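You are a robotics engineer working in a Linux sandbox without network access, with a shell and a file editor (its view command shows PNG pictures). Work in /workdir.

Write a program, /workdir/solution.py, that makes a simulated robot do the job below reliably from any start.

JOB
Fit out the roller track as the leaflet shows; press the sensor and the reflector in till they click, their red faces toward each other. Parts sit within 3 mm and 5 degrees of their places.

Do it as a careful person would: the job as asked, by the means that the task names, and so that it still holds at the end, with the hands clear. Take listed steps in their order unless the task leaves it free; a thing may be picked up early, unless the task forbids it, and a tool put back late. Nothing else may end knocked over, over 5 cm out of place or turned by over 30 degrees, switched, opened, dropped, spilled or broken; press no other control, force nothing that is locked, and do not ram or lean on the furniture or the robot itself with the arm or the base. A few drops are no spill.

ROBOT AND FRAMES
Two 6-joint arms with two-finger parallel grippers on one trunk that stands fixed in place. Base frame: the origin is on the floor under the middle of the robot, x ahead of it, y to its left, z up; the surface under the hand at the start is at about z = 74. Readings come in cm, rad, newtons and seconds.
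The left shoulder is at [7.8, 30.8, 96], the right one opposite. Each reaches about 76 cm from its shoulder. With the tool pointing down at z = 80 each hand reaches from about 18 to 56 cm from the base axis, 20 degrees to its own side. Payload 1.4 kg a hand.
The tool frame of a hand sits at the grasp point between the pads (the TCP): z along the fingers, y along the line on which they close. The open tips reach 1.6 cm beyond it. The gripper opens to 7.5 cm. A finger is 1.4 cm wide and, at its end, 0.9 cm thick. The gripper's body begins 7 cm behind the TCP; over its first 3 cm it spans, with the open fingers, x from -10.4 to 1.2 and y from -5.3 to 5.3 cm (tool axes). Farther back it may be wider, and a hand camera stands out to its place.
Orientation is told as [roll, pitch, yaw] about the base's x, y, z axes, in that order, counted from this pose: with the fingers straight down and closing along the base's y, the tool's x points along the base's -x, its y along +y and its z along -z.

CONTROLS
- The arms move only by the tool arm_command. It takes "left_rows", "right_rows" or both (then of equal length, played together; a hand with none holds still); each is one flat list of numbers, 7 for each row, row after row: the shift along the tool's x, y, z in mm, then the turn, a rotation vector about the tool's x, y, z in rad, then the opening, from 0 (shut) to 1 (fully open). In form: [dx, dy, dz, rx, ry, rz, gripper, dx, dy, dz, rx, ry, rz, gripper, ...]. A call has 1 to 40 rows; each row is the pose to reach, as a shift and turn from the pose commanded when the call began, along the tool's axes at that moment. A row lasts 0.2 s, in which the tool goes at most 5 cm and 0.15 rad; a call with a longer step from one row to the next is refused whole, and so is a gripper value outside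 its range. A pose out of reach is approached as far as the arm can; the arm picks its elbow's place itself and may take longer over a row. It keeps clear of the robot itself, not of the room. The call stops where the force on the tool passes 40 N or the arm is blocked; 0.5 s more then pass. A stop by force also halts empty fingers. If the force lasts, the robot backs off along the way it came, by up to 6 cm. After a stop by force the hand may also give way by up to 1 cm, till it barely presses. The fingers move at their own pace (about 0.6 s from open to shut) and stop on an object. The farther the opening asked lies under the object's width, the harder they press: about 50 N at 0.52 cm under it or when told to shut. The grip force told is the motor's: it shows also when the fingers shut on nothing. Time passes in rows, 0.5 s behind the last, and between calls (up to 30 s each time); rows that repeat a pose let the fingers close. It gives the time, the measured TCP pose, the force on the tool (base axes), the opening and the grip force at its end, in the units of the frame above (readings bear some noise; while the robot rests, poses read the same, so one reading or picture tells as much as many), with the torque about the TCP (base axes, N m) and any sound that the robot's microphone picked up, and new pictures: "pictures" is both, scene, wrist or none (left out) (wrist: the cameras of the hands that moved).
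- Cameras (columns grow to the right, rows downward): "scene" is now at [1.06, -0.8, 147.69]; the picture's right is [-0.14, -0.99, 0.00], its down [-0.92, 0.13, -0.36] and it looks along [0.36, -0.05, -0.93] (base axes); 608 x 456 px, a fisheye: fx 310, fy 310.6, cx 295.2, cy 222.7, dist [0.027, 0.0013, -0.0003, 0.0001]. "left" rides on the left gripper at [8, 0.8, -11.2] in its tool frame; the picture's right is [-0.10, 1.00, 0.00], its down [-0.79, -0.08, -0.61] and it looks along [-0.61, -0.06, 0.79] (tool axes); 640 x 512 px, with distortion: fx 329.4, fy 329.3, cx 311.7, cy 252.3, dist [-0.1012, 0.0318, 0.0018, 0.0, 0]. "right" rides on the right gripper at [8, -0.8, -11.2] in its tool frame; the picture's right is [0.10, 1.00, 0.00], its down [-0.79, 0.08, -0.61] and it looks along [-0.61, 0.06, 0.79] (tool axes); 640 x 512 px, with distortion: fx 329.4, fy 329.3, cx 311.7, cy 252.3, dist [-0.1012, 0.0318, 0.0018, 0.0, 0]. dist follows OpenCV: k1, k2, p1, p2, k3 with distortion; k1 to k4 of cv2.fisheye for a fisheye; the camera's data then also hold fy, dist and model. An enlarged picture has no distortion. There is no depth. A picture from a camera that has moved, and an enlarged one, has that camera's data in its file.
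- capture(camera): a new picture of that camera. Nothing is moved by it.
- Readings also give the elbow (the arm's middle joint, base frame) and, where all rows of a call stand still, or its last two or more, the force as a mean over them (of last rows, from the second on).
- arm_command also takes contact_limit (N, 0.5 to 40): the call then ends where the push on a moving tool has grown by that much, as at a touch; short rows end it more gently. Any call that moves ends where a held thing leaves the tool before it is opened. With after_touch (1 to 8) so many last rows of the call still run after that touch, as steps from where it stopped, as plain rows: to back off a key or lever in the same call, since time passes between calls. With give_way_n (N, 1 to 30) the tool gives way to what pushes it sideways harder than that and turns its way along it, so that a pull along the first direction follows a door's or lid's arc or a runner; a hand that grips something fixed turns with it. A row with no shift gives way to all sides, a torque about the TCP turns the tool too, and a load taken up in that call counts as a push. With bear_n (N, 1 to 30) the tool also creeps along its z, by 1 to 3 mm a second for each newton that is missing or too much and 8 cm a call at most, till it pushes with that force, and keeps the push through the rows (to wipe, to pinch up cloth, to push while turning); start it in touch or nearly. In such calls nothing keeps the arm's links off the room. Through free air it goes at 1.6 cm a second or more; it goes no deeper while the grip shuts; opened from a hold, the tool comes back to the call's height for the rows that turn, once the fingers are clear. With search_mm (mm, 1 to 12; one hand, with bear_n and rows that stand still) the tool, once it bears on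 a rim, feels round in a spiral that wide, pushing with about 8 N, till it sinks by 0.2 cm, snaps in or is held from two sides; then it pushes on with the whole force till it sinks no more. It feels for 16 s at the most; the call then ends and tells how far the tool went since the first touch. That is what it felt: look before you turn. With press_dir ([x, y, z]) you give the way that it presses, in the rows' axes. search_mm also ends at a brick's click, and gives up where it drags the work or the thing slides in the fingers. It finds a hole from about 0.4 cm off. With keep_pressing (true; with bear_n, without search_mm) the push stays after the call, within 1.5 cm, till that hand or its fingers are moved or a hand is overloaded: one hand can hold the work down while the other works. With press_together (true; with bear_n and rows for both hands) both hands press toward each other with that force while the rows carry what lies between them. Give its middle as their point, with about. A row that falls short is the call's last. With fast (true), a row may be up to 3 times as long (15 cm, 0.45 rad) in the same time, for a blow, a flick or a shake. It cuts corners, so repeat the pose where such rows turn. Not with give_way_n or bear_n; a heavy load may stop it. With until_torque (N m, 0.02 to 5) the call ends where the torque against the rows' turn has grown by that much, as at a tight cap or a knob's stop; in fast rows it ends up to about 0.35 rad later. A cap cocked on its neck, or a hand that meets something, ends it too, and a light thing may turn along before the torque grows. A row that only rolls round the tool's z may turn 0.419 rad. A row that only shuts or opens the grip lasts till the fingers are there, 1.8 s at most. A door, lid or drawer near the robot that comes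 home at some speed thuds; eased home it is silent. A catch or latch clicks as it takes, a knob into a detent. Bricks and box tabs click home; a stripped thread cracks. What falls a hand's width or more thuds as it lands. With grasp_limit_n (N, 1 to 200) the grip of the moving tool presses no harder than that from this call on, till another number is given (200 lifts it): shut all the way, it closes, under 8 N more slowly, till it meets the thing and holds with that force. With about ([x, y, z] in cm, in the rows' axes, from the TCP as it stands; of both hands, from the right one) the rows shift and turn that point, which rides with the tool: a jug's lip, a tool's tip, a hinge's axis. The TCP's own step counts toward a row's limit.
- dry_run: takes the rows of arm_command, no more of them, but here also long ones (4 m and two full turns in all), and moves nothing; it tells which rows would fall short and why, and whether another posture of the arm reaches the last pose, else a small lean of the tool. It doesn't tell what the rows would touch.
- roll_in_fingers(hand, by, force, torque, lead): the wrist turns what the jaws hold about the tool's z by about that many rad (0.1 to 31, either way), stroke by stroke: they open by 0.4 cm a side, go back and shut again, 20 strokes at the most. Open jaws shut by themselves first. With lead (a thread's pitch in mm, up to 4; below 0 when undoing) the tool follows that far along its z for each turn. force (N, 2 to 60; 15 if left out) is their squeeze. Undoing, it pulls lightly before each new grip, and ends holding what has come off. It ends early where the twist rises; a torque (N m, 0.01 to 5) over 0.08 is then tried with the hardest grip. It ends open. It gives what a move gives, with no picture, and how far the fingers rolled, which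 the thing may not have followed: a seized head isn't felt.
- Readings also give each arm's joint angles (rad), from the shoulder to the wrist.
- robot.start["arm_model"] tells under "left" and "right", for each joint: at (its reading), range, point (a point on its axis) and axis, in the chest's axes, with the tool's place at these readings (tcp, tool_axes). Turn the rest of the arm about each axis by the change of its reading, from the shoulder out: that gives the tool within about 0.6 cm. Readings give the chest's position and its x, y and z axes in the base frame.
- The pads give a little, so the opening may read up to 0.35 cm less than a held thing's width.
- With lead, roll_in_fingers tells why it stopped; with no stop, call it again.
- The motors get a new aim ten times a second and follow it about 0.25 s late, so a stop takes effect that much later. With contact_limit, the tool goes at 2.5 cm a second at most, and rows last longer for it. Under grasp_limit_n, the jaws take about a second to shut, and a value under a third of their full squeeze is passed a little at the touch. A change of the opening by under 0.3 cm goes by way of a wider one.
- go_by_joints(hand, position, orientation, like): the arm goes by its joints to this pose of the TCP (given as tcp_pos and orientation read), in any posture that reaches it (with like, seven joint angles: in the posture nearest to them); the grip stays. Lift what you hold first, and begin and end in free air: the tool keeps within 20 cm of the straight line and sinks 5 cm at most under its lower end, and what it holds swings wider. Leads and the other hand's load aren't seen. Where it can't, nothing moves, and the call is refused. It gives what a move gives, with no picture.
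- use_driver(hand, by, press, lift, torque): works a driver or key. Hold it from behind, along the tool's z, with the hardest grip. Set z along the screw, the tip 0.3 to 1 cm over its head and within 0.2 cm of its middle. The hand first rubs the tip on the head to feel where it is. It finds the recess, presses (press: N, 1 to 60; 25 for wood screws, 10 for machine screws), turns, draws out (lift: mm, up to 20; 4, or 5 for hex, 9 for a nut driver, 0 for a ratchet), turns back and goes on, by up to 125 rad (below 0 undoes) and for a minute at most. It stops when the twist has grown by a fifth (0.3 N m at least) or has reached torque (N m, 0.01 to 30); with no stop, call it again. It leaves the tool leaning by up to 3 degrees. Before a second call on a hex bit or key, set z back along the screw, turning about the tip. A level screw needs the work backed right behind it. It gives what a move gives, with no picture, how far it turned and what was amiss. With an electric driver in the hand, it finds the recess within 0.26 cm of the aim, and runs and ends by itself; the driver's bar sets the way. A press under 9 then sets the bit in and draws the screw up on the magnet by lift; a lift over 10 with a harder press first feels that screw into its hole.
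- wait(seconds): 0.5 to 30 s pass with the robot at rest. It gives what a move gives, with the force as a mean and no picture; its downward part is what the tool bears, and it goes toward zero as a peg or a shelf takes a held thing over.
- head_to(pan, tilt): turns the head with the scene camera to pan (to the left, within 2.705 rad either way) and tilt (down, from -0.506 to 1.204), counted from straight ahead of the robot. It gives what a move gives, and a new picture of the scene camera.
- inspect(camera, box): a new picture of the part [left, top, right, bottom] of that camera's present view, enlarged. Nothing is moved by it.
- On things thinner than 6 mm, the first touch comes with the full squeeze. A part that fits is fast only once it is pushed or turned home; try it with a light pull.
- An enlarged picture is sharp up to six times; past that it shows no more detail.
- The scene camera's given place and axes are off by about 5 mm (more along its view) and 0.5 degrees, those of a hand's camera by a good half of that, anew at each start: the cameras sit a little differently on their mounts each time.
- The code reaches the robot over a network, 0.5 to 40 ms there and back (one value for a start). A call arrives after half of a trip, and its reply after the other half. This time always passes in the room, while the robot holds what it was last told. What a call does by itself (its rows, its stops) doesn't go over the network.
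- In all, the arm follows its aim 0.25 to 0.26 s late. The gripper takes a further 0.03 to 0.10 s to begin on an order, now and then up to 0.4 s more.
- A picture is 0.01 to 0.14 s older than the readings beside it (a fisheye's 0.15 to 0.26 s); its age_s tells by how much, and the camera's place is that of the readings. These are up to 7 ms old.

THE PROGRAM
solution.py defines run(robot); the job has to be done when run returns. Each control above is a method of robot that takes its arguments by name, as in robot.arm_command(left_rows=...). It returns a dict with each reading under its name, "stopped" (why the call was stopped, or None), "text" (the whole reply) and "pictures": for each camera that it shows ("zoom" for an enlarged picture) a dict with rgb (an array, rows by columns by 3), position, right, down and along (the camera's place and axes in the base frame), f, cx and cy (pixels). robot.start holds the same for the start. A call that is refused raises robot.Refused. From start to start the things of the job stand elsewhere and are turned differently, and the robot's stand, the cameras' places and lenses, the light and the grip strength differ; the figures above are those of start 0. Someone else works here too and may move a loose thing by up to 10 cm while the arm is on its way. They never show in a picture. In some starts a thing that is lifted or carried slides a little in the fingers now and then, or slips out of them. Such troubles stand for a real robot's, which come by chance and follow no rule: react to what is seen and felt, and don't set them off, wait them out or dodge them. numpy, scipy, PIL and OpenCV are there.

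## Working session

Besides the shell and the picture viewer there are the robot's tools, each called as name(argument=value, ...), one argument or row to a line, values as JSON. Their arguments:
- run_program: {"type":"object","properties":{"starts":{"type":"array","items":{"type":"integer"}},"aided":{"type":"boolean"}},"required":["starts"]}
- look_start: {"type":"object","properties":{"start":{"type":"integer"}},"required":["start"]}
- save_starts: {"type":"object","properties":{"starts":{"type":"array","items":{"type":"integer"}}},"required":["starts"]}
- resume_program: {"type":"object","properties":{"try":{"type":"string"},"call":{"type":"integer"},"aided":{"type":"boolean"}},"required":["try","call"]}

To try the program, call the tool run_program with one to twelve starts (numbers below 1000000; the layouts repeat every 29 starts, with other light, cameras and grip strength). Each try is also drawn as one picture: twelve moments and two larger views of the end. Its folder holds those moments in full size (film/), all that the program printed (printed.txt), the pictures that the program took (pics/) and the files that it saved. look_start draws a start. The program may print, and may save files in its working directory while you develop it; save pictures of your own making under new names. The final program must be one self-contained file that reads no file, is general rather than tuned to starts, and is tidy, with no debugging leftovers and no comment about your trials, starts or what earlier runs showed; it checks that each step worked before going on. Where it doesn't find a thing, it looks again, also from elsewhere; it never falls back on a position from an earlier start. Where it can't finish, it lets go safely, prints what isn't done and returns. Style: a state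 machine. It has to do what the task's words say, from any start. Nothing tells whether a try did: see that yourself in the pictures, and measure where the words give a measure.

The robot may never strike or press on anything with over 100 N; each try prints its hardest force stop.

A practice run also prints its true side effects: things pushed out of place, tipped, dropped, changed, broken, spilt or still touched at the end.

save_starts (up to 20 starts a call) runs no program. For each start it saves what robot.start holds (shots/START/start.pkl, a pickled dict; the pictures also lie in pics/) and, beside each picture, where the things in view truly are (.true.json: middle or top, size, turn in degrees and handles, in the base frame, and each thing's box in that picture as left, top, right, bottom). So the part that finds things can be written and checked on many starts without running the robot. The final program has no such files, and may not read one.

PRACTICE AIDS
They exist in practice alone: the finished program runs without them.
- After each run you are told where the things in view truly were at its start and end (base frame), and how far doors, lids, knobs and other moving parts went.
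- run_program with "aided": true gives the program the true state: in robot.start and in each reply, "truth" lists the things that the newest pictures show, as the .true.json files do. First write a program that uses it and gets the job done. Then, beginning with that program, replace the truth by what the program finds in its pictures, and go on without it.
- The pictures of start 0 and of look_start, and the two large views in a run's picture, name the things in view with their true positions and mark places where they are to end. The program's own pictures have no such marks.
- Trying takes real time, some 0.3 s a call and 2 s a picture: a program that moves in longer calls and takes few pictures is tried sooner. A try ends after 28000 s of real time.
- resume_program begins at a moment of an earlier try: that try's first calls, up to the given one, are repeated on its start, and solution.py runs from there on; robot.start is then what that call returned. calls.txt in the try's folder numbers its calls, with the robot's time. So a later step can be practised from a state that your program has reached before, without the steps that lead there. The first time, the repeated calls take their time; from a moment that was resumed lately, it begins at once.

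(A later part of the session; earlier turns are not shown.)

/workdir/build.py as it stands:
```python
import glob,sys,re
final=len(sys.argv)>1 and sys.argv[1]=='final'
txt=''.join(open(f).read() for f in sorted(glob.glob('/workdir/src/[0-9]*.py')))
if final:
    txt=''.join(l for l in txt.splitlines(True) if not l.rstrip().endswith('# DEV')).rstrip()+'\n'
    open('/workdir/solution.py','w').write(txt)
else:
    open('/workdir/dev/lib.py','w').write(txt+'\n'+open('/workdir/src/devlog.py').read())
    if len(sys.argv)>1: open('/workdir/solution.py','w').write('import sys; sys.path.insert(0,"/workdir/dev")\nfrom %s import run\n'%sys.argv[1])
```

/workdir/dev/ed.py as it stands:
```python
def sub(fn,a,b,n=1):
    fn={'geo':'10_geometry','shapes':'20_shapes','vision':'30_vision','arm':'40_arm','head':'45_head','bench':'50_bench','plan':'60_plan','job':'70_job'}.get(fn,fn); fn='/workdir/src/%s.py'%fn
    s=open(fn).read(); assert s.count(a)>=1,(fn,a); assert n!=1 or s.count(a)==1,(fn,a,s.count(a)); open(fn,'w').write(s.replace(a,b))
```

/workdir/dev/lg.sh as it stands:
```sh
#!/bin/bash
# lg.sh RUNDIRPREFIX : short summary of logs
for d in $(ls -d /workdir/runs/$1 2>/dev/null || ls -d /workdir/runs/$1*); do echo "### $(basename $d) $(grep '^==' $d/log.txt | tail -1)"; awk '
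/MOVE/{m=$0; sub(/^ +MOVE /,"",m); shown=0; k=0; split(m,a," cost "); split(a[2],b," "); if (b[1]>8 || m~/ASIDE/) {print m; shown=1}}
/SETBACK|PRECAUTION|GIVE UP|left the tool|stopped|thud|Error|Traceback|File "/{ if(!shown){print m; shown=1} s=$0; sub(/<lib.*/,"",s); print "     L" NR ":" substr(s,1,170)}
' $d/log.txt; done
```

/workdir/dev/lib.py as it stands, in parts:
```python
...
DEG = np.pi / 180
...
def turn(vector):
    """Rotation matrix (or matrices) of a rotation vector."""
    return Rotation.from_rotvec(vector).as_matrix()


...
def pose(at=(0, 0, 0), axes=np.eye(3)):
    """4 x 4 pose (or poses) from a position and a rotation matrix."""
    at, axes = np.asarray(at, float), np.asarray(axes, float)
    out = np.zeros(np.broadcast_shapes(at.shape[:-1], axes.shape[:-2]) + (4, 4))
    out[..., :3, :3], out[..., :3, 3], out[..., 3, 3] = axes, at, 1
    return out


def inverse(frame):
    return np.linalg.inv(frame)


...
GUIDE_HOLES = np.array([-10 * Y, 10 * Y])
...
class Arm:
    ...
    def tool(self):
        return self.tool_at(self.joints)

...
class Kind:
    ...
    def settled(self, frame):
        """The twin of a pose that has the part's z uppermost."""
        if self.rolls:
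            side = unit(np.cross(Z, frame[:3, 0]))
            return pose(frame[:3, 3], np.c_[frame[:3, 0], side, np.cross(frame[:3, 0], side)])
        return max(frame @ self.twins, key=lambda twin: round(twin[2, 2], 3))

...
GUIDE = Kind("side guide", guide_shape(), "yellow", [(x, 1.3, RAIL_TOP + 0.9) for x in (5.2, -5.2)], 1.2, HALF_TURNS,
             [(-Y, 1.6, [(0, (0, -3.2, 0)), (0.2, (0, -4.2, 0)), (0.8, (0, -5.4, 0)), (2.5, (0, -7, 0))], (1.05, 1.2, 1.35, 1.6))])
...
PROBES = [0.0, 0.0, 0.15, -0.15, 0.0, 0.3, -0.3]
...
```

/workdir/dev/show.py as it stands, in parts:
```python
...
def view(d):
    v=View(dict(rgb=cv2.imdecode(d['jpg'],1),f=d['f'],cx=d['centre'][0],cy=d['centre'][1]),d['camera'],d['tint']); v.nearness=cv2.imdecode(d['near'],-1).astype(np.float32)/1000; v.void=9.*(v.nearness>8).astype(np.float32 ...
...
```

```bash
cd /workdir; for d in runs/031_*; do grep "MOVE\|# inserted\|# seen\|# placed\|SETBACK\|verify\|at entry" $d/log.txt | uniq | cut -c1-130; echo; done
```

```text
== verify call 31 t 69 real 72
  MOVE side guide right from [11.5 -31.3 0.9] to [5.2 1.3 6.4] cost 2.0 tilt 22/22 spin 0 pad [0.0 -3.2] depth 1.35 gap 1.30/1.30
  # at entry [0.11 -0.07 -0.04][0.2 -0.3 -0.1]
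  # inserted [-0.03 -0.10 -1.14][-0.2 0.3 -0.0]
  # inserted [-0.09 -0.00 -1.06][-0.2 0.3 -0.0]
  # inserted [-0.04 -0.00 -1.01][-0.3 0.1 -0.1]
  # seen [-0.04 0.07 -0.04][0.3 0.6 -0.2]
  # placed [-0.00 0.03 0.01][0.1 0.2 -0.2]
  MOVE side guide right from [2.7 -24.3 1.0] to [-5.2 1.3 6.4] cost 2.5 tilt 22/22 spin 0 pad [0.0 -5.4] depth 1.35 gap 1.30/1.30
  # at entry [0.06 0.03 -0.03][0.2 -0.2 0.1]
  # inserted [-0.15 -0.09 -1.18][-0.4 0.2 0.1]
  # inserted [-0.19 -0.11 -1.19][-0.5 0.7 -0.1]
  # inserted [0.09 0.03 -0.12][0.1 -0.1 -0.7]
  # seen [-0.00 -0.04 0.02][-0.2 -0.3 0.3]
  # placed [0.00 -0.01 0.02][0.0 0.0 0.2]
== verify call 134 t 280 real 214
  f043 verify side guide e0.74 p0.98 s0.96 at[-5.20 1.35 6.43][0.1 -1.8 -0.2] sd[0.041 0.029 0.075]
  f044 verify side guide e0.78 p0.98 s1.00 at[5.21 1.29 6.41][-0.1 -1.2 0.3] sd[0.049 0.029 0.071]

== verify call 29 t 67 real 70
  MOVE side guide right from [4.9 -25.6 0.9] to [5.2 1.3 6.4] cost 0.9 tilt 0/0 spin 0 pad [0.0 -3.2] depth 1.05 gap 1.30/1.30
  # at entry [0.02 -0.02 -0.06][-0.1 -0.1 0.1]
  # inserted [-0.04 0.01 -0.90][-0.2 0.1 0.1]
  # inserted [-0.04 -0.01 -0.84][-0.3 -0.1 0.1]
  # inserted [-0.03 -0.06 -0.79][-0.3 0.2 0.2]
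  # seen [0.18 -0.16 -0.79][-2.2 -0.6 -0.8]
  # SETBACK the side guide did not go in
  # at entry [0.06 -0.05 -0.08][-0.0 0.0 -0.1]
  # inserted [-0.16 -0.08 -0.99][-0.3 0.3 -0.1]
  # inserted [-0.13 -0.20 -0.91][-0.5 0.5 -0.2]
  # inserted [-0.06 -0.03 -0.84][-0.3 0.2 0.1]
  # seen [0.17 -0.07 -0.99][0.9 0.7 -1.6]
  # SETBACK the side guide did not go in
  # at entry [-0.08 -0.04 -0.09][-0.1 -0.0 -0.0]
  # inserted [-0.15 -0.10 -0.98][-0.3 0.5 0.1]
  # inserted [-0.11 -0.07 -0.98][-0.1 0.6 0.1]
  # inserted [-0.12 -0.02 -0.96][-0.1 0.5 0.2]
  # seen [0.19 0.02 -0.84][-0.7 -0.2 -0.9]
  # SETBACK the side guide did not go in
  # at entry [0.02 -0.08 0.11][-0.1 -0.1 -0.1]
  # inserted [0.03 0.08 -0.86][0.2 0.1 -0.0]
  # inserted [-0.02 0.03 -0.81][0.0 0.1 0.1]
  # inserted [-0.02 0.02 -0.73][-0.3 0.1 -0.1]
  # seen [0.15 -0.05 -0.66][-1.4 -0.6 -0.8]
  # SETBACK the side guide did not go in
  # at entry [-0.07 -0.07 -0.12][0.1 0.0 0.0]
  # inserted [0.02 0.00 -0.70][-0.0 0.1 -0.1]
  # inserted [-0.01 -0.07 -0.65][-0.2 0.0 -0.2]
  # inserted [-0.04 -0.07 -0.52][-0.3 0.1 0.1]
  # seen [0.18 -0.02 -0.54][-1.6 -0.6 -0.9]
  # SETBACK the side guide did not go in
  # at entry [-0.07 -0.00 0.03][0.1 0.2 -0.0]
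  # inserted [-0.06 0.01 -1.19][0.1 0.3 0.0]
  # inserted [-0.05 0.12 -1.13][0.3 0.2 0.1]
  # inserted [-0.04 0.08 -1.14][0.3 0.3 0.3]
  # seen [0.03 0.62 -1.18][0.2 0.7 -1.0]
  # SETBACK the side guide did not go in
  # at entry [0.04 0.03 -0.00][0.0 0.1 -0.0]
  # inserted [-0.08 0.11 -1.00][0.8 0.6 -0.0]
  # inserted [-0.02 0.17 -0.89][0.7 0.1 -0.3]
  # inserted [0.02 0.17 -0.70][0.1 0.0 0.3]
  # seen [-0.03 0.01 -0.13][0.4 0.7 -0.3]
  # placed [-0.03 -0.02 -0.02][0.3 -0.1 -0.1]
  MOVE side guide right from [9.7 -31.5 0.9] to [-5.2 1.3 6.4] cost 1.0 tilt 0/0 spin 0 pad [0.0 -3.2] depth 1.05 gap 1.30/1.30
  # at entry [0.05 -0.07 -0.00][-0.2 0.0 -0.1]
  # inserted [0.01 -0.02 -0.97][-0.2 0.1 -0.2]
  # inserted [-0.08 -0.06 -0.92][-0.3 0.0 0.1]
  # inserted [-0.06 -0.07 -0.88][-0.3 0.0 0.0]
  # seen [-0.31 -0.12 -0.72][-1.4 0.4 1.7]
  # SETBACK the side guide did not go in
  # at entry [-0.03 -0.08 -0.00][-0.2 0.1 -0.1]
  # inserted [-0.05 -0.01 -0.92][-0.2 0.0 -0.2]
  # inserted [-0.05 -0.04 -0.89][-0.2 -0.1 0.0]
  # inserted [-0.09 -0.07 -0.78][-0.5 0.3 0.3]
  # seen [-0.31 0.03 -0.71][-0.9 0.4 1.5]
  # SETBACK the side guide did not go in
  # at entry [-0.08 0.01 -0.11][0.1 -0.1 0.1]
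  # inserted [-0.09 -0.14 -0.70][-0.5 0.3 -0.1]
  # inserted [-0.08 -0.17 -0.65][-0.6 0.1 -0.1]
  # inserted [-0.08 -0.13 -0.53][-0.7 0.4 0.1]
  # seen [-0.32 0.05 -0.60][-1.1 0.4 1.5]
  # SETBACK the side guide did not go in
  # at entry [-0.08 0.00 -0.01][-0.1 0.1 0.2]
  # inserted [-0.05 0.06 -1.21][0.1 -0.0 -0.1]
  # inserted [0.02 0.07 -0.76][0.0 0.1 -0.1]
  # inserted [0.00 0.06 -0.72][-0.1 0.1 -0.0]
  # seen [-0.25 -0.07 -0.60][0.1 -0.0 1.4]
  # SETBACK the side guide did not go in
  # at entry [0.09 0.02 -0.04][-0.0 -0.2 0.0]
  # inserted [-0.04 -0.01 -0.63][-0.0 0.0 -0.1]
  # inserted [-0.05 -0.04 -0.58][-0.0 0.2 -0.1]
  # inserted [-0.04 -0.04 -0.52][-0.1 0.3 -0.2]
  # seen [-0.26 0.05 -0.47][-0.6 0.3 1.5]
  # SETBACK the side guide did not go in
  # at entry [-0.01 0.04 -0.09][0.1 -0.4 -0.1]
  # inserted [-0.18 0.05 -1.24][0.1 0.5 0.2]
  # inserted [-0.08 0.17 -1.16][0.5 0.4 0.1]
  # inserted [0.00 0.19 -1.13][0.5 0.0 0.3]
  # seen [-0.29 0.62 -1.06][1.5 0.6 1.7]
  # SETBACK the side guide did not go in
  # at entry [-0.04 0.01 -0.01][0.2 -0.0 -0.0]
  # inserted [-0.05 0.05 -1.24][0.3 0.1 0.1]
  # inserted [-0.00 0.05 -1.23][0.2 0.5 -0.1]
  # inserted [0.10 0.18 -0.54][0.2 -0.2 0.1]
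  # seen [-0.23 -0.04 -0.42][0.6 -0.0 1.5]
  # placed [-0.47 0.03 -0.44][-1.5 -1.1 1.8]
  # SETBACK the side guide does not sit right
  MOVE side guide right from [-4.7 1.3 6.8] to [-5.2 1.3 6.4] cost 0.3 tilt 6/7 spin 1 pad [0.0 -3.2] depth 1.05 gap 1.30/1.30
  # at entry [-0.03 -0.09 -0.05][-0.6 -0.0 -0.0]
  # inserted [-0.15 -0.15 -1.12][-0.3 0.6 -0.1]
  # inserted [-0.18 -0.19 -1.01][-0.3 0.6 -0.2]
  # inserted [-0.15 -0.06 -0.93][-0.3 0.2 0.1]
  # seen [0.36 -0.03 -0.92][-0.8 0.2 -1.7]
  # SETBACK the side guide did not go in
  # at entry [0.05 0.03 -0.05][-0.2 0.1 -0.0]
  # inserted [-0.07 -0.10 -1.05][-0.4 -0.1 -0.2]
  # inserted [-0.23 -0.12 -1.05][-0.3 0.6 0.3]
  # inserted [-0.03 -0.18 -1.01][-0.2 0.0 -0.1]
  # seen [0.30 -0.04 -0.97][-0.4 -0.5 -1.2]
  # SETBACK the side guide did not go in
  # at entry [0.06 0.04 0.01][0.2 -0.1 -0.0]
  # inserted [-0.11 -0.08 -0.93][-0.2 0.2 -0.0]
  # inserted [-0.06 -0.10 -0.85][-0.5 0.2 0.1]
  # inserted [-0.00 -0.23 -0.76][-0.6 -0.1 0.1]
  # seen [0.16 0.05 -0.63][-0.8 -0.2 -0.9]
  # SETBACK the side guide did not go in
  # at entry [0.00 -0.09 -0.09][-0.2 -0.2 -0.1]
  # inserted [0.03 0.14 -0.83][0.2 -0.0 -0.3]
  # inserted [-0.00 0.10 -0.69][-0.1 0.2 -0.0]
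  # inserted [0.01 0.05 -0.68][-0.1 0.2 -0.1]
  # seen [0.28 0.02 -0.60][-0.2 -0.6 -1.2]
  # SETBACK the side guide did not go in
  # at entry [-0.04 0.01 0.02][-0.1 0.1 -0.1]
  # inserted [0.01 -0.02 -0.57][-0.1 -0.0 -0.0]
  # inserted [-0.03 -0.08 -0.45][-0.4 0.3 -0.1]
  # inserted [-0.06 -0.02 -0.48][-0.2 0.2 0.1]
  # seen [0.20 0.04 -0.38][-0.3 0.5 -1.0]
  # placed [0.22 0.07 -0.20][-5.7 2.1 -0.4]
  # SETBACK the side guide does not sit right
  MOVE side guide left from [-5.4 1.2 6.6] to [-5.2 1.3 6.4] cost 0.3 tilt 9/15 spin -5 pad [0.0 -3.2] depth 1.05 gap 1.30/1.30
  MOVE side guide right from [-5.4 1.4 7.2] to [-5.2 1.3 6.4] cost 0.3 tilt 4/7 spin 3 pad [0.0 -3.2] depth 1.05 gap 1.30/1.30
  MOVE side guide right from [-5.4 1.0 7.6] to [-5.2 1.3 6.4] cost 0.3 tilt 1/7 spin 5 pad [0.0 -3.2] depth 1.05 gap 1.30/1.30
  # at entry [0.02 -0.08 0.09][-0.4 -0.0 -0.1]
  # inserted [-0.03 -0.05 -1.08][-0.3 0.1 -0.1]
  # inserted [-0.10 -0.14 -1.05][-0.4 0.2 -0.0]
  # inserted [-0.07 -0.06 -1.03][-0.3 0.2 0.1]
  # seen [-0.27 -0.03 -1.01][-0.5 -0.2 1.6]
```

```bash
cd /workdir; cat > dev/e1.py <<'E'
from ed import sub
sub('job','''        The camera judges worst how the part sits along the pads, so later attempts probe along them.
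        """
        move, arm, frame = self.move, self.move.arm, self.move.target
''','''        Later attempts probe what the camera judges worst: a guide's heading, and how other parts sit along the pads.
        """
        move, arm, frame = self.move, self.move.arm, self.move.target
        probe = PROBES[self.attempts[move.part] % len(PROBES)]
        if move.part.kind is GUIDE:
            return frame @ pose(GUIDE_HOLES[0], turn(Z * probe / 12)) @ pose(-GUIDE_HOLES[0]) @ inverse(arm.held)
''')
sub('job','''        return pose(PROBES[move.attempts % len(PROBES)] * np.cross(Z, arm.tool[:3, 1])) @ frame @ inverse(arm.held)''','''        return pose(probe * np.cross(Z, arm.tool[:3, 1])) @ frame @ inverse(arm.held)''')
sub('job','''        move.attempts += 1
''','''        self.attempts[move.part] += 1
''')
sub('job','''        self.setbacks = collections.Counter()''','''        self.setbacks, self.attempts = collections.Counter(), collections.Counter()''')
sub('job','''            part.pose, part.seat = move.seat, move.seat
            return self.choose
        if view.anchored:
            part.pose = part.kind.settled(found.pose)
        if move.seat is not None:
''','''            part.pose, part.seat, self.attempts[part] = move.seat, move.seat, 0
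            return self.choose
        if view.anchored:
            part.pose = part.kind.settled(found.pose)
        self.attempts[part] = 0 if move.seat is None else self.attempts[part] + 1
        if move.seat is not None:
''')
sub('plan','''        self.gripped, self.attempts = None, 0''','''        self.gripped = None''')
sub('job','''[0], 2 * DEG)''','''[0], 4 * DEG)''')
sub('arm','''        share = np.arange(1, 37) / 36
        turns = np.outer(angle * np.sin(6 * np.pi * share) * np.interp(share, [0, 0.6, 1], [0.4, 1, 0.5]), Z)''','''        share = np.arange(1, 41) / 40
        turns = np.outer(angle * np.sin(6 * np.pi * share) * np.interp(share, [0, 0.4, 0.6, 1], [0.3, 1, 1, 0.1]), Z)''')
E
cd dev && python e1.py && cd .. && python build.py exp
```

```text
(no output)
```

run_program(
  starts=[41,42],
)

```text
start 41: the program ran to its end; ended at 256 s after 131 calls; force stops 0; side effects: none; picture: runs/032_start41/film.png
truly, at the start (base frame, cm): steel roller middle [50.4, 5.9, 75.1], turned -180.0 degrees; steel roller middle [35.5, 29.2, 75.7], turned -90.0 degrees; brake roller middle [26.5, 7.3, 75.1], turned -177.0 degrees; steel roller middle [42.0, 35.5, 75.1], turned 65.0 degrees; steel roller middle [37.4, 10.0, 75.4], turned 62.0 degrees; brake roller middle [62.0, 15.6, 75.1], turned -130.0 degrees; steel roller middle [47.9, 24.4, 75.7], turned -90.0 degrees; side guide middle [44.7, -36.9, 74.9], turned -4.0 degrees; side guide middle [49.4, -42.8, 74.9], turned 2.0 degrees; end stop middle [49.7, -49.8, 77.6], turned -90.0 degrees; light sensor middle [61.1, -50.1, 76.1], turned 53.0 degrees; reflector middle [32.1, -42.4, 76.4], turned -68.0 degrees; blanking block middle [23.5, -75.0, 75.7], turned -90.0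 degrees; pallet box middle [35.5, 45.6, 75.8], turned -90.0 degrees; solenoid valve middle [33.5, -79.0, 76.3], turned -90.0 degrees; leaflet middle [63.6, -12.5, 87.3], turned -90.0 degrees
truly, at the end (base frame, cm): steel roller middle [50.4, 5.9, 75.1], turned -180.0 degrees; steel roller middle [35.5, 29.2, 75.7], turned -90.0 degrees; brake roller middle [26.5, 7.3, 75.1], turned -177.0 degrees; steel roller middle [42.0, 35.5, 75.1], turned 65.0 degrees; steel roller middle [37.4, 10.0, 75.4], turned 62.0 degrees; brake roller middle [62.0, 15.6, 75.1], turned -130.0 degrees; steel roller middle [47.9, 24.4, 75.7], turned -90.0 degrees; side guide middle [44.9, -10.0, 80.4], turned 90.0 degrees; side guide middle [34.5, -10.0, 80.4], turned 90.0 degrees; end stop middle [49.7, -49.8, 77.6], turned -90.0 degrees; light sensor middle [61.1, -50.1, 76.1], turned 53.0 degrees; reflector middle [32.1, -42.4, 76.4], turned -68.0 degrees; solenoid valve middle [13.5, -75.0, 76.3], turned -90.0 degrees; blanking block middle [23.5, -75.0, 75.7], turned -90.0 degrees; solenoid valve middle [13.5, -83.0, 76.3], turned -90.0 degrees; pallet box middle [35.5, 56.0, 75.8], turned -90.0 degrees
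Not fitted: 2 x brake roller, 5 x steel roller, 1 x end stop, 1 x sensor, 1 x reflector.

start 42: the program ran to its end; ended at 432 s after 207 calls; force stops 0; side effects: none; picture: runs/032_start42/film.png
truly, at the start (base frame, cm): steel roller middle [58.1, 32.4, 75.7], turned -78.0 degrees; steel roller middle [32.1, 26.6, 75.1], turned 171.0 degrees; steel roller middle [40.5, 34.4, 75.7], turned -90.0 degrees; steel roller middle [55.1, 19.4, 75.4], turned 24.0 degrees; brake roller middle [40.2, 42.8, 75.6], turned -144.0 degrees; steel roller middle [44.8, 10.6, 75.9], turned -146.0 degrees; side guide middle [51.2, -27.6, 74.9], turned -2.0 degrees; side guide middle [57.2, -33.5, 74.9], turned 2.0 degrees; end stop middle [54.7, -39.8, 77.6], turned -90.0 degrees; light sensor middle [33.8, -46.1, 76.1], turned -23.0 degrees; reflector middle [46.7, -46.2, 76.4], turned -93.0 degrees; blanking block middle [28.5, -65.0, 75.7], turned -90.0 degrees; solenoid valve middle [38.5, -69.0, 76.3], turned -90.0 degrees; solenoid valve middle [28.5, -73.0, 76.3], turned -90.0 degrees; pallet box middle [40.5, 55.6, 75.8], turned -90.0 degrees
truly, at the end (base frame, cm): steel roller middle [58.1, 32.4, 75.7], turned -78.0 degrees; steel roller middle [32.1, 26.6, 75.1], turned 171.0 degrees; brake roller middle [61.0, 40.7, 75.5], turned -89.0 degrees; steel roller middle [40.5, 34.4, 75.7], turned -90.0 degrees; steel roller middle [55.1, 19.4, 75.4], turned 24.0 degrees; brake roller middle [40.2, 42.8, 75.6], turned -144.0 degrees; steel roller middle [49.3, 45.9, 75.1], turned -90.0 degrees; side guide middle [39.5, 0.0, 80.4], turned 90.0 degrees; side guide middle [49.9, 0.0, 80.4], turned 90.0 degrees; end stop middle [54.7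, -39.8, 77.6], turned -90.0 degrees; light sensor middle [33.8, -46.1, 76.1], turned -23.0 degrees; reflector middle [46.7, -46.2, 76.4], turned -93.0 degrees; solenoid valve middle [18.5, -65.0, 76.3], turned -90.0 degrees; solenoid valve middle [18.5, -73.0, 76.3], turned -90.0 degrees; blanking block middle [28.5, -65.0, 75.7], turned -90.0 degrees; solenoid valve middle [28.5, -73.0, 76.3], turned -90.0 degrees
Setback: the side guide did not go in.
Not fitted: 2 x brake roller, 5 x steel roller, 1 x end stop, 1 x sensor, 1 x reflector.
```

```bash
cd /workdir; for d in runs/032_*; do grep "MOVE\|# inserted\|# seen\|# placed\|SETBACK" $d/log.txt | cut -c1-100 | awk '/inserted/{l=$0; next} {if(l)print l; l=""; print}' | head -50; echo; done
```

```text
  MOVE side guide right from [4.9 -25.6 1.0] to [5.2 1.3 6.4] cost 0.8 tilt 0/0 spin 0 pad [0.0 -3.2
  # inserted [-0.02 0.02 -0.18][0.1 0.1 0.2]
  # seen [0.00 0.15 -0.05][1.7 1.2 -0.2]
  # placed [-0.00 0.03 -0.00][0.2 0.3 0.0]
  MOVE side guide right from [9.7 -31.5 1.0] to [-5.2 1.3 6.4] cost 0.8 tilt 0/0 spin 0 pad [0.0 -3.
  # inserted [-0.01 -0.08 -0.78][-0.3 0.0 0.0]
  # seen [0.05 0.07 0.09][-0.4 -1.0 0.4]
  # placed [0.03 0.03 0.07][-0.0 -0.5 0.3]

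  MOVE steel roller left from [0.1 11.9 1.9] to [4.6 47.0 1.1] ASIDE cost 14.6 tilt 22/22 spin 0 pad
  # placed [-0.02 -0.12 0.05][-0.0 0.0 -0.3]
  MOVE side guide right from [6.4 -26.3 1.0] to [-5.2 1.3 6.4] cost 1.9 tilt 7/7 spin 0 pad [0.0 -3.
  # inserted [0.04 0.00 -0.36][-0.1 -0.1 -0.2]
  # seen [0.02 0.15 -0.05][0.8 0.9 -0.1]
  # placed [0.01 0.07 0.00][0.2 -0.0 -0.1]
  MOVE side guide right from [12.5 -32.2 1.0] to [5.2 1.3 6.4] cost 2.9 tilt 22/22 spin 0 pad [0.0 -
  # inserted [-0.05 -0.04 -0.98][-0.2 0.3 -0.2]
  # seen [-0.53 -0.05 0.09][-0.2 0.5 3.1]
  # SETBACK the side guide did not go in
  # inserted [0.03 -0.01 -0.08][0.3 -0.2 -0.6]
  # seen [-0.05 -0.07 0.02][-0.3 -0.2 0.6]
  # placed [-0.02 0.05 0.01][0.2 -0.0 0.2]
```

```bash
cd /workdir; echo '{}' > dev/cfg.json; python build.py go; cp -r src /tmp/src_ctx9a; for s in 32 33 60 66; do dev/lg.sh 030_start$s | grep -B1 "###\|^     L" | grep -v "^--" | cut -c1-150; done
```

```text
### 030_start32 == finish call 570 t 1066 real 1271
steel roller left from [0.2 4.1 1.9] to [16.3 47.0 1.1] ASIDE cost 11.5 tilt 22/22 spin 0 pad [0.0 0.0] depth 1.75 gap 0.80/1.30
     L53:  # SETBACK the steel roller slipped out of the fingers
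     L55:  c46 l n26  at[-0.14 4.95 5.56] lag[-27.19 49.23 20.60] w0.00 F[0 1 0] stopped in row 1 (left hand): the held thing left the tool; the comma
### 030_start33 == finish call 592 t 1087 real 1274
steel roller left from [-5.9 17.7 1.9] to [-7.1 47.0 1.1] ASIDE cost 15.2 tilt 7/0 spin -6 pad [2.5 0.0] depth 1.10 gap 0.80/0.80
     L437:  # SETBACK the steel roller slipped out of the fingers
     L439:  c281 l n3  at[-3.72 18.45 5.14] lag[-0.02 1.79 1.56] w0.03 F[1 0 0] stopped in row 1 (left hand): the held thing left the tool; the comman
sensor right from [21.0 -41.7 2.6] to [-7.4 -10.7 6.2] cost 2.3 tilt 22/22 spin 0 pad [0.0 0.3] depth 2.02 gap 1.30/1.30
     L788:  # SETBACK the grip on the sensor missed
### 030_start60 == finish call 690 t 1370 real 1501
steel roller left from [8.2 4.1 1.9] to [-4.2 29.1 1.7] ASIDE cost 55.3 tilt 15/7 spin -13 pad [5.1 0.0] depth 1.26 gap 0.10/1.30
     L567:  # SETBACK the steel roller slipped out of the fingers
     L569:  c363 l n30  at[10.12 13.53 12.74] lag[-54.33 47.18 12.80] w0.00 F[-2 1 1] stopped in row 1 (left hand): the held thing left the tool; the 
steel roller left from [10.2 12.7 1.1] to [-4.2 29.1 1.7] ASIDE cost 30.3 tilt 15/15 spin 0 pad [3.3 0.0] depth 1.75 gap 0.50/1.30
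     L581:  # PRECAUTION ('new grip', 
steel roller left from [10.2 12.7 1.1] to [-4.2 29.1 1.7] ASIDE cost 33.6 tilt 29/29 spin 0 pad [3.3 0.0] depth 1.75 gap 0.12/1.30
     L607:  # SETBACK the steel roller slipped out of the fingers
     L609:  c393 l n28  at[10.64 17.06 12.37] lag[-54.94 43.76 13.22] w0.00 F[-0 -1 1] stopped in row 2 (left hand): the held thing left the tool; the
side guide right from [5.6 -28.6 1.0] to [5.2 1.3 6.4] cost 2.9 tilt 22/22 spin 0 pad [0.0 -5.4] depth 1.35 gap 1.30/1.30
     L774:  # SETBACK the side guide slipped out of the fingers
     L776:  c502 r n17  at[-0.47 -28.50 8.58] lag[-43.49 -19.52 17.21] w0.00 F[-0 -0 -0] stopped in row 2 (right hand): the held thing left the tool; 
### 030_start66 == finish call 630 t 1350 real 1595
brake roller left from [-1.6 -0.6 1.9] to [0.0 5.3 4.5] cost 11.6 tilt 30/29 spin -6 pad [-1.6 0.0] depth 1.55 gap 0.50/1.30
     L40:  # PRECAUTION ('seek', 
     L45:  # SETBACK the brake roller is not where it was seen
brake roller left from [18.7 28.4 1.1] to [0.0 5.3 4.5] cost 2.4 tilt 37/37 spin 0 pad [0.0 0.0] depth 1.25 gap 1.30/1.30
     L136:  # PRECAUTION survey for a neighbour
reflector right from [5.4 22.6 2.9] to [1.3 -38.5 1.8] ASIDE cost 5.3 tilt 52/52 spin 0 pad [0.0 0.2] depth 2.09 gap 1.30/1.30
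     L810:  # PRECAUTION ('seek', 
     L815:  # SETBACK the reflector is not where it was seen
reflector right from [11.0 -9.7 2.9] to [1.3 -38.5 1.8] ASIDE cost 1.4 tilt 17/15 spin -1 pad [-0.2 0.0] depth 1.30 gap 1.30/1.30
     L890:  # PRECAUTION look at the reflector
```

```bash
cd /workdir; sed -n 768,800p runs/030_start33/log.txt | grep -v locate | cut -c1-140; echo; sed -n 420,438p runs/030_start33/log.txt | cut -c1-120;  echo; sed -n 44,53p runs/030_start32/log.txt | cut -c1-120
```

```text
  c494 r n16  at[20.49 -41.13 11.62] lag[0.08 -0.37 -0.11] w4.51 F[-8 3 -2] 
  f159 part sensor e0.71 p0.94 s1.00 at[21.48 -41.74 1.07][0.1 -0.4 -109.4] sd[0.067 0.029 0.092]
== grasp call 495 t 935 real 1161
  c496 r n6  at[20.96 -41.73 7.65] lag[0.16 -0.21 -0.18] w4.51 F[-6 2 1] 
  f162 part sensor e0.66 p0.94 s1.00 at[21.39 -41.89 1.08][0.1 -0.3 -108.9] sd[0.066 0.025 0.071]
  c499 r n6  at[21.12 -41.78 7.32] lag[-0.01 -0.16 -0.45] w4.51 F[1 0 1] 
  c500 r n6  at[20.93 -41.78 6.48] lag[0.07 -0.14 -0.21] w4.51 F[1 -0 1] 
  c501 r n6  at[20.88 -41.77 5.92] lag[0.12 -0.12 -0.26] w4.51 F[-1 1 1] 
  c502 r n2  at[20.94 -41.57 5.87] lag[0.10 -0.30 -0.33] w4.51 F[11 -3 -0] 
  c503 r n6  at[21.00 -41.82 5.68] lag[0.04 -0.15 -0.45] w4.51 F[1 -0 1] 
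  c504 r n6  at[20.86 -41.78 5.03] lag[0.14 -0.14 -0.10] w4.51 F[3 -0 0] 
  c505 r n6  at[20.89 -41.74 4.81] lag[0.16 -0.15 -0.18] w4.51 F[-6 2 0] 
  c506 r n4  at[21.01 -41.77 4.63] lag[0.07 -0.11 -0.22] w4.51 F[10 -2 -1] 
  # at grip [-0.07 0.04 -0.04][-0.0 0.2 0.0]
  c507 r n4  at[20.94 -41.74 4.34] lag[0.14 -0.14 0.07] w2.74 F[-2 2 -0] 
  c508 r n4  at[20.94 -41.76 4.35] lag[0.14 -0.12 0.06] w4.54 F[-1 1 -0] 
  c509 r n8  at[20.94 -41.72 8.43] lag[0.14 -0.16 0.47] w4.54 F[-14 4 -1] 
  # SETBACK the grip on the sensor missed
== choose call 509 t 958 real 1173
  MOVE sensor right from [21.0 -41.7 2.6] to [-7.4 -10.7 6.2] cost 3.5 tilt 37/37 spin 0 pad [0.0 0.9] depth 2.36 gap 1.30/1.30
== approach call 509 t 958 real 1173
  c510 r n10  at[20.36 -41.43 11.13] lag[0.13 -0.04 0.38] w4.54 F[2 -1 -0] 
  f164 part sensor e0.66 p0.94 s1.00 at[21.38 -42.01 1.10][0.1 -0.3 -109.0] sd[0.070 0.026 0.067]
== grasp call 511 t 961 real 1177
  c512 r n5  at[20.84 -41.69 8.36] lag[0.14 -0.17 -0.37] w4.54 F[-1 1 0] 
  f166 part sensor e0.70 p0.91 s1.00 at[21.28 -42.26 1.20][1.8 -2.6 -109.2] sd[0.066 0.025 0.051]
  c514 r n6  at[20.77 -41.85 7.62] lag[0.07 -0.21 -0.23] w4.54 F[-7 2 1] 
  c515 r n6  at[20.80 -41.97 7.25] lag[-0.06 -0.19 -0.46] w4.54 F[2 0 1] 

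== grasp call 268 t 517 real 717
  c269 l n5  at[-3.56 18.84 6.22] lag[-0.20 0.09 -0.26] w3.82 F[-1 -0 2] 
  f093 locate e0.59 p1.00 s0.33 at[-0.11 -0.12 -0.09][0.0 0.1 -0.1] sd[0.010 0.007 0.016]
  f094 part steel roller e0.67 p0.93 s1.00 at[-5.93 17.73 1.84][0.0 -0.0 13.4] sd[0.015 0.010 0.041]
  c271 l n6  at[-3.62 18.96 5.68] lag[-0.15 -0.06 -0.25] w3.82 F[0 -0 1] 
  c272 l n6  at[-3.71 18.81 5.09] lag[-0.06 -0.10 -0.24] w3.82 F[-1 1 0] 
  c273 l n6  at[-3.63 18.67 4.53] lag[-0.06 -0.10 -0.26] w3.82 F[-2 2 -0] 
  c274 l n4  at[-3.55 18.62 4.09] lag[-0.11 -0.13 -0.23] w3.82 F[-3 2 2] 
  c275 l n6  at[-3.51 18.49 3.91] lag[-0.16 -0.06 -0.34] w3.82 F[-1 0 -0] 
  c276 l n6  at[-3.54 18.45 3.55] lag[-0.17 -0.03 -0.29] w3.82 F[0 -0 -0] 
  c277 l n6  at[-3.53 18.38 3.20] lag[-0.19 0.04 -0.24] w3.82 F[0 1 1] 
  c278 l n5  at[-3.55 18.43 3.03] lag[-0.19 0.01 -0.34] w3.82 F[-0 1 1] 
  # at grip [-0.01 0.01 -0.10][0.1 0.2 0.0]
  c279 l n4  at[-3.60 18.47 2.95] lag[-0.14 -0.03 -0.26] w2.02 F[-1 0 0] 
== carry call 279 t 536 real 727
  c280 l n7  at[-3.69 18.44 5.15] lag[-0.05 -0.00 0.05] w0.03 F[1 0 -1] 
== recover call 280 t 538 real 727
  # SETBACK the steel roller slipped out of the fingers
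== survey call 280 t 538 real 727

  c40 l n6  at[0.00 4.71 4.35] lag[-0.08 0.00 -0.20] w3.81 F[1 -0 3] 
  c41 l n6  at[-0.05 4.63 4.06] lag[-0.02 0.07 -0.21] w3.81 F[-1 2 2] 
  c42 l n6  at[0.01 4.65 3.76] lag[-0.03 0.09 -0.21] w3.81 F[-0 0 2] 
  c43 l n5  at[0.06 4.63 3.54] lag[-0.07 0.14 -0.25] w3.81 F[0 -0 1] 
  # at grip [-0.04 0.07 -0.04][0.1 -0.1 -0.3]
  c44 l n4  at[0.05 4.63 3.50] lag[-0.07 0.14 -0.21] w2.02 F[0 0 0] 
== carry call 44 t 113 real 245
  c45 l n7  at[-0.15 4.91 5.51] lag[0.13 -0.14 0.29] w0.00 F[-1 1 -1] 
== recover call 45 t 115 real 246
  # SETBACK the steel roller slipped out of the fingers
```

```bash
cd /workdir; ls runs/030_start42; ls runs/030_start42/film | head -20; cat > dev/e1.py <<'E'
from ed import sub
sub('job','''"slipped out of the fingers", 4)''','''"slipped out of the fingers", 8)''')
E
cd dev && python e1.py && cd .. && python build.py go
```

```text
calls.txt
dbg
film
film.png
log.txt
pics
printed.txt
solution.py
00_0s.png
01_52s.png
02_112s.png
03_141s.png
04_207s.png
05_288s.png
06_399s.png
07_546s.png
08_760s.png
09_888s.png
10_1044s.png
11_1160s.png
```

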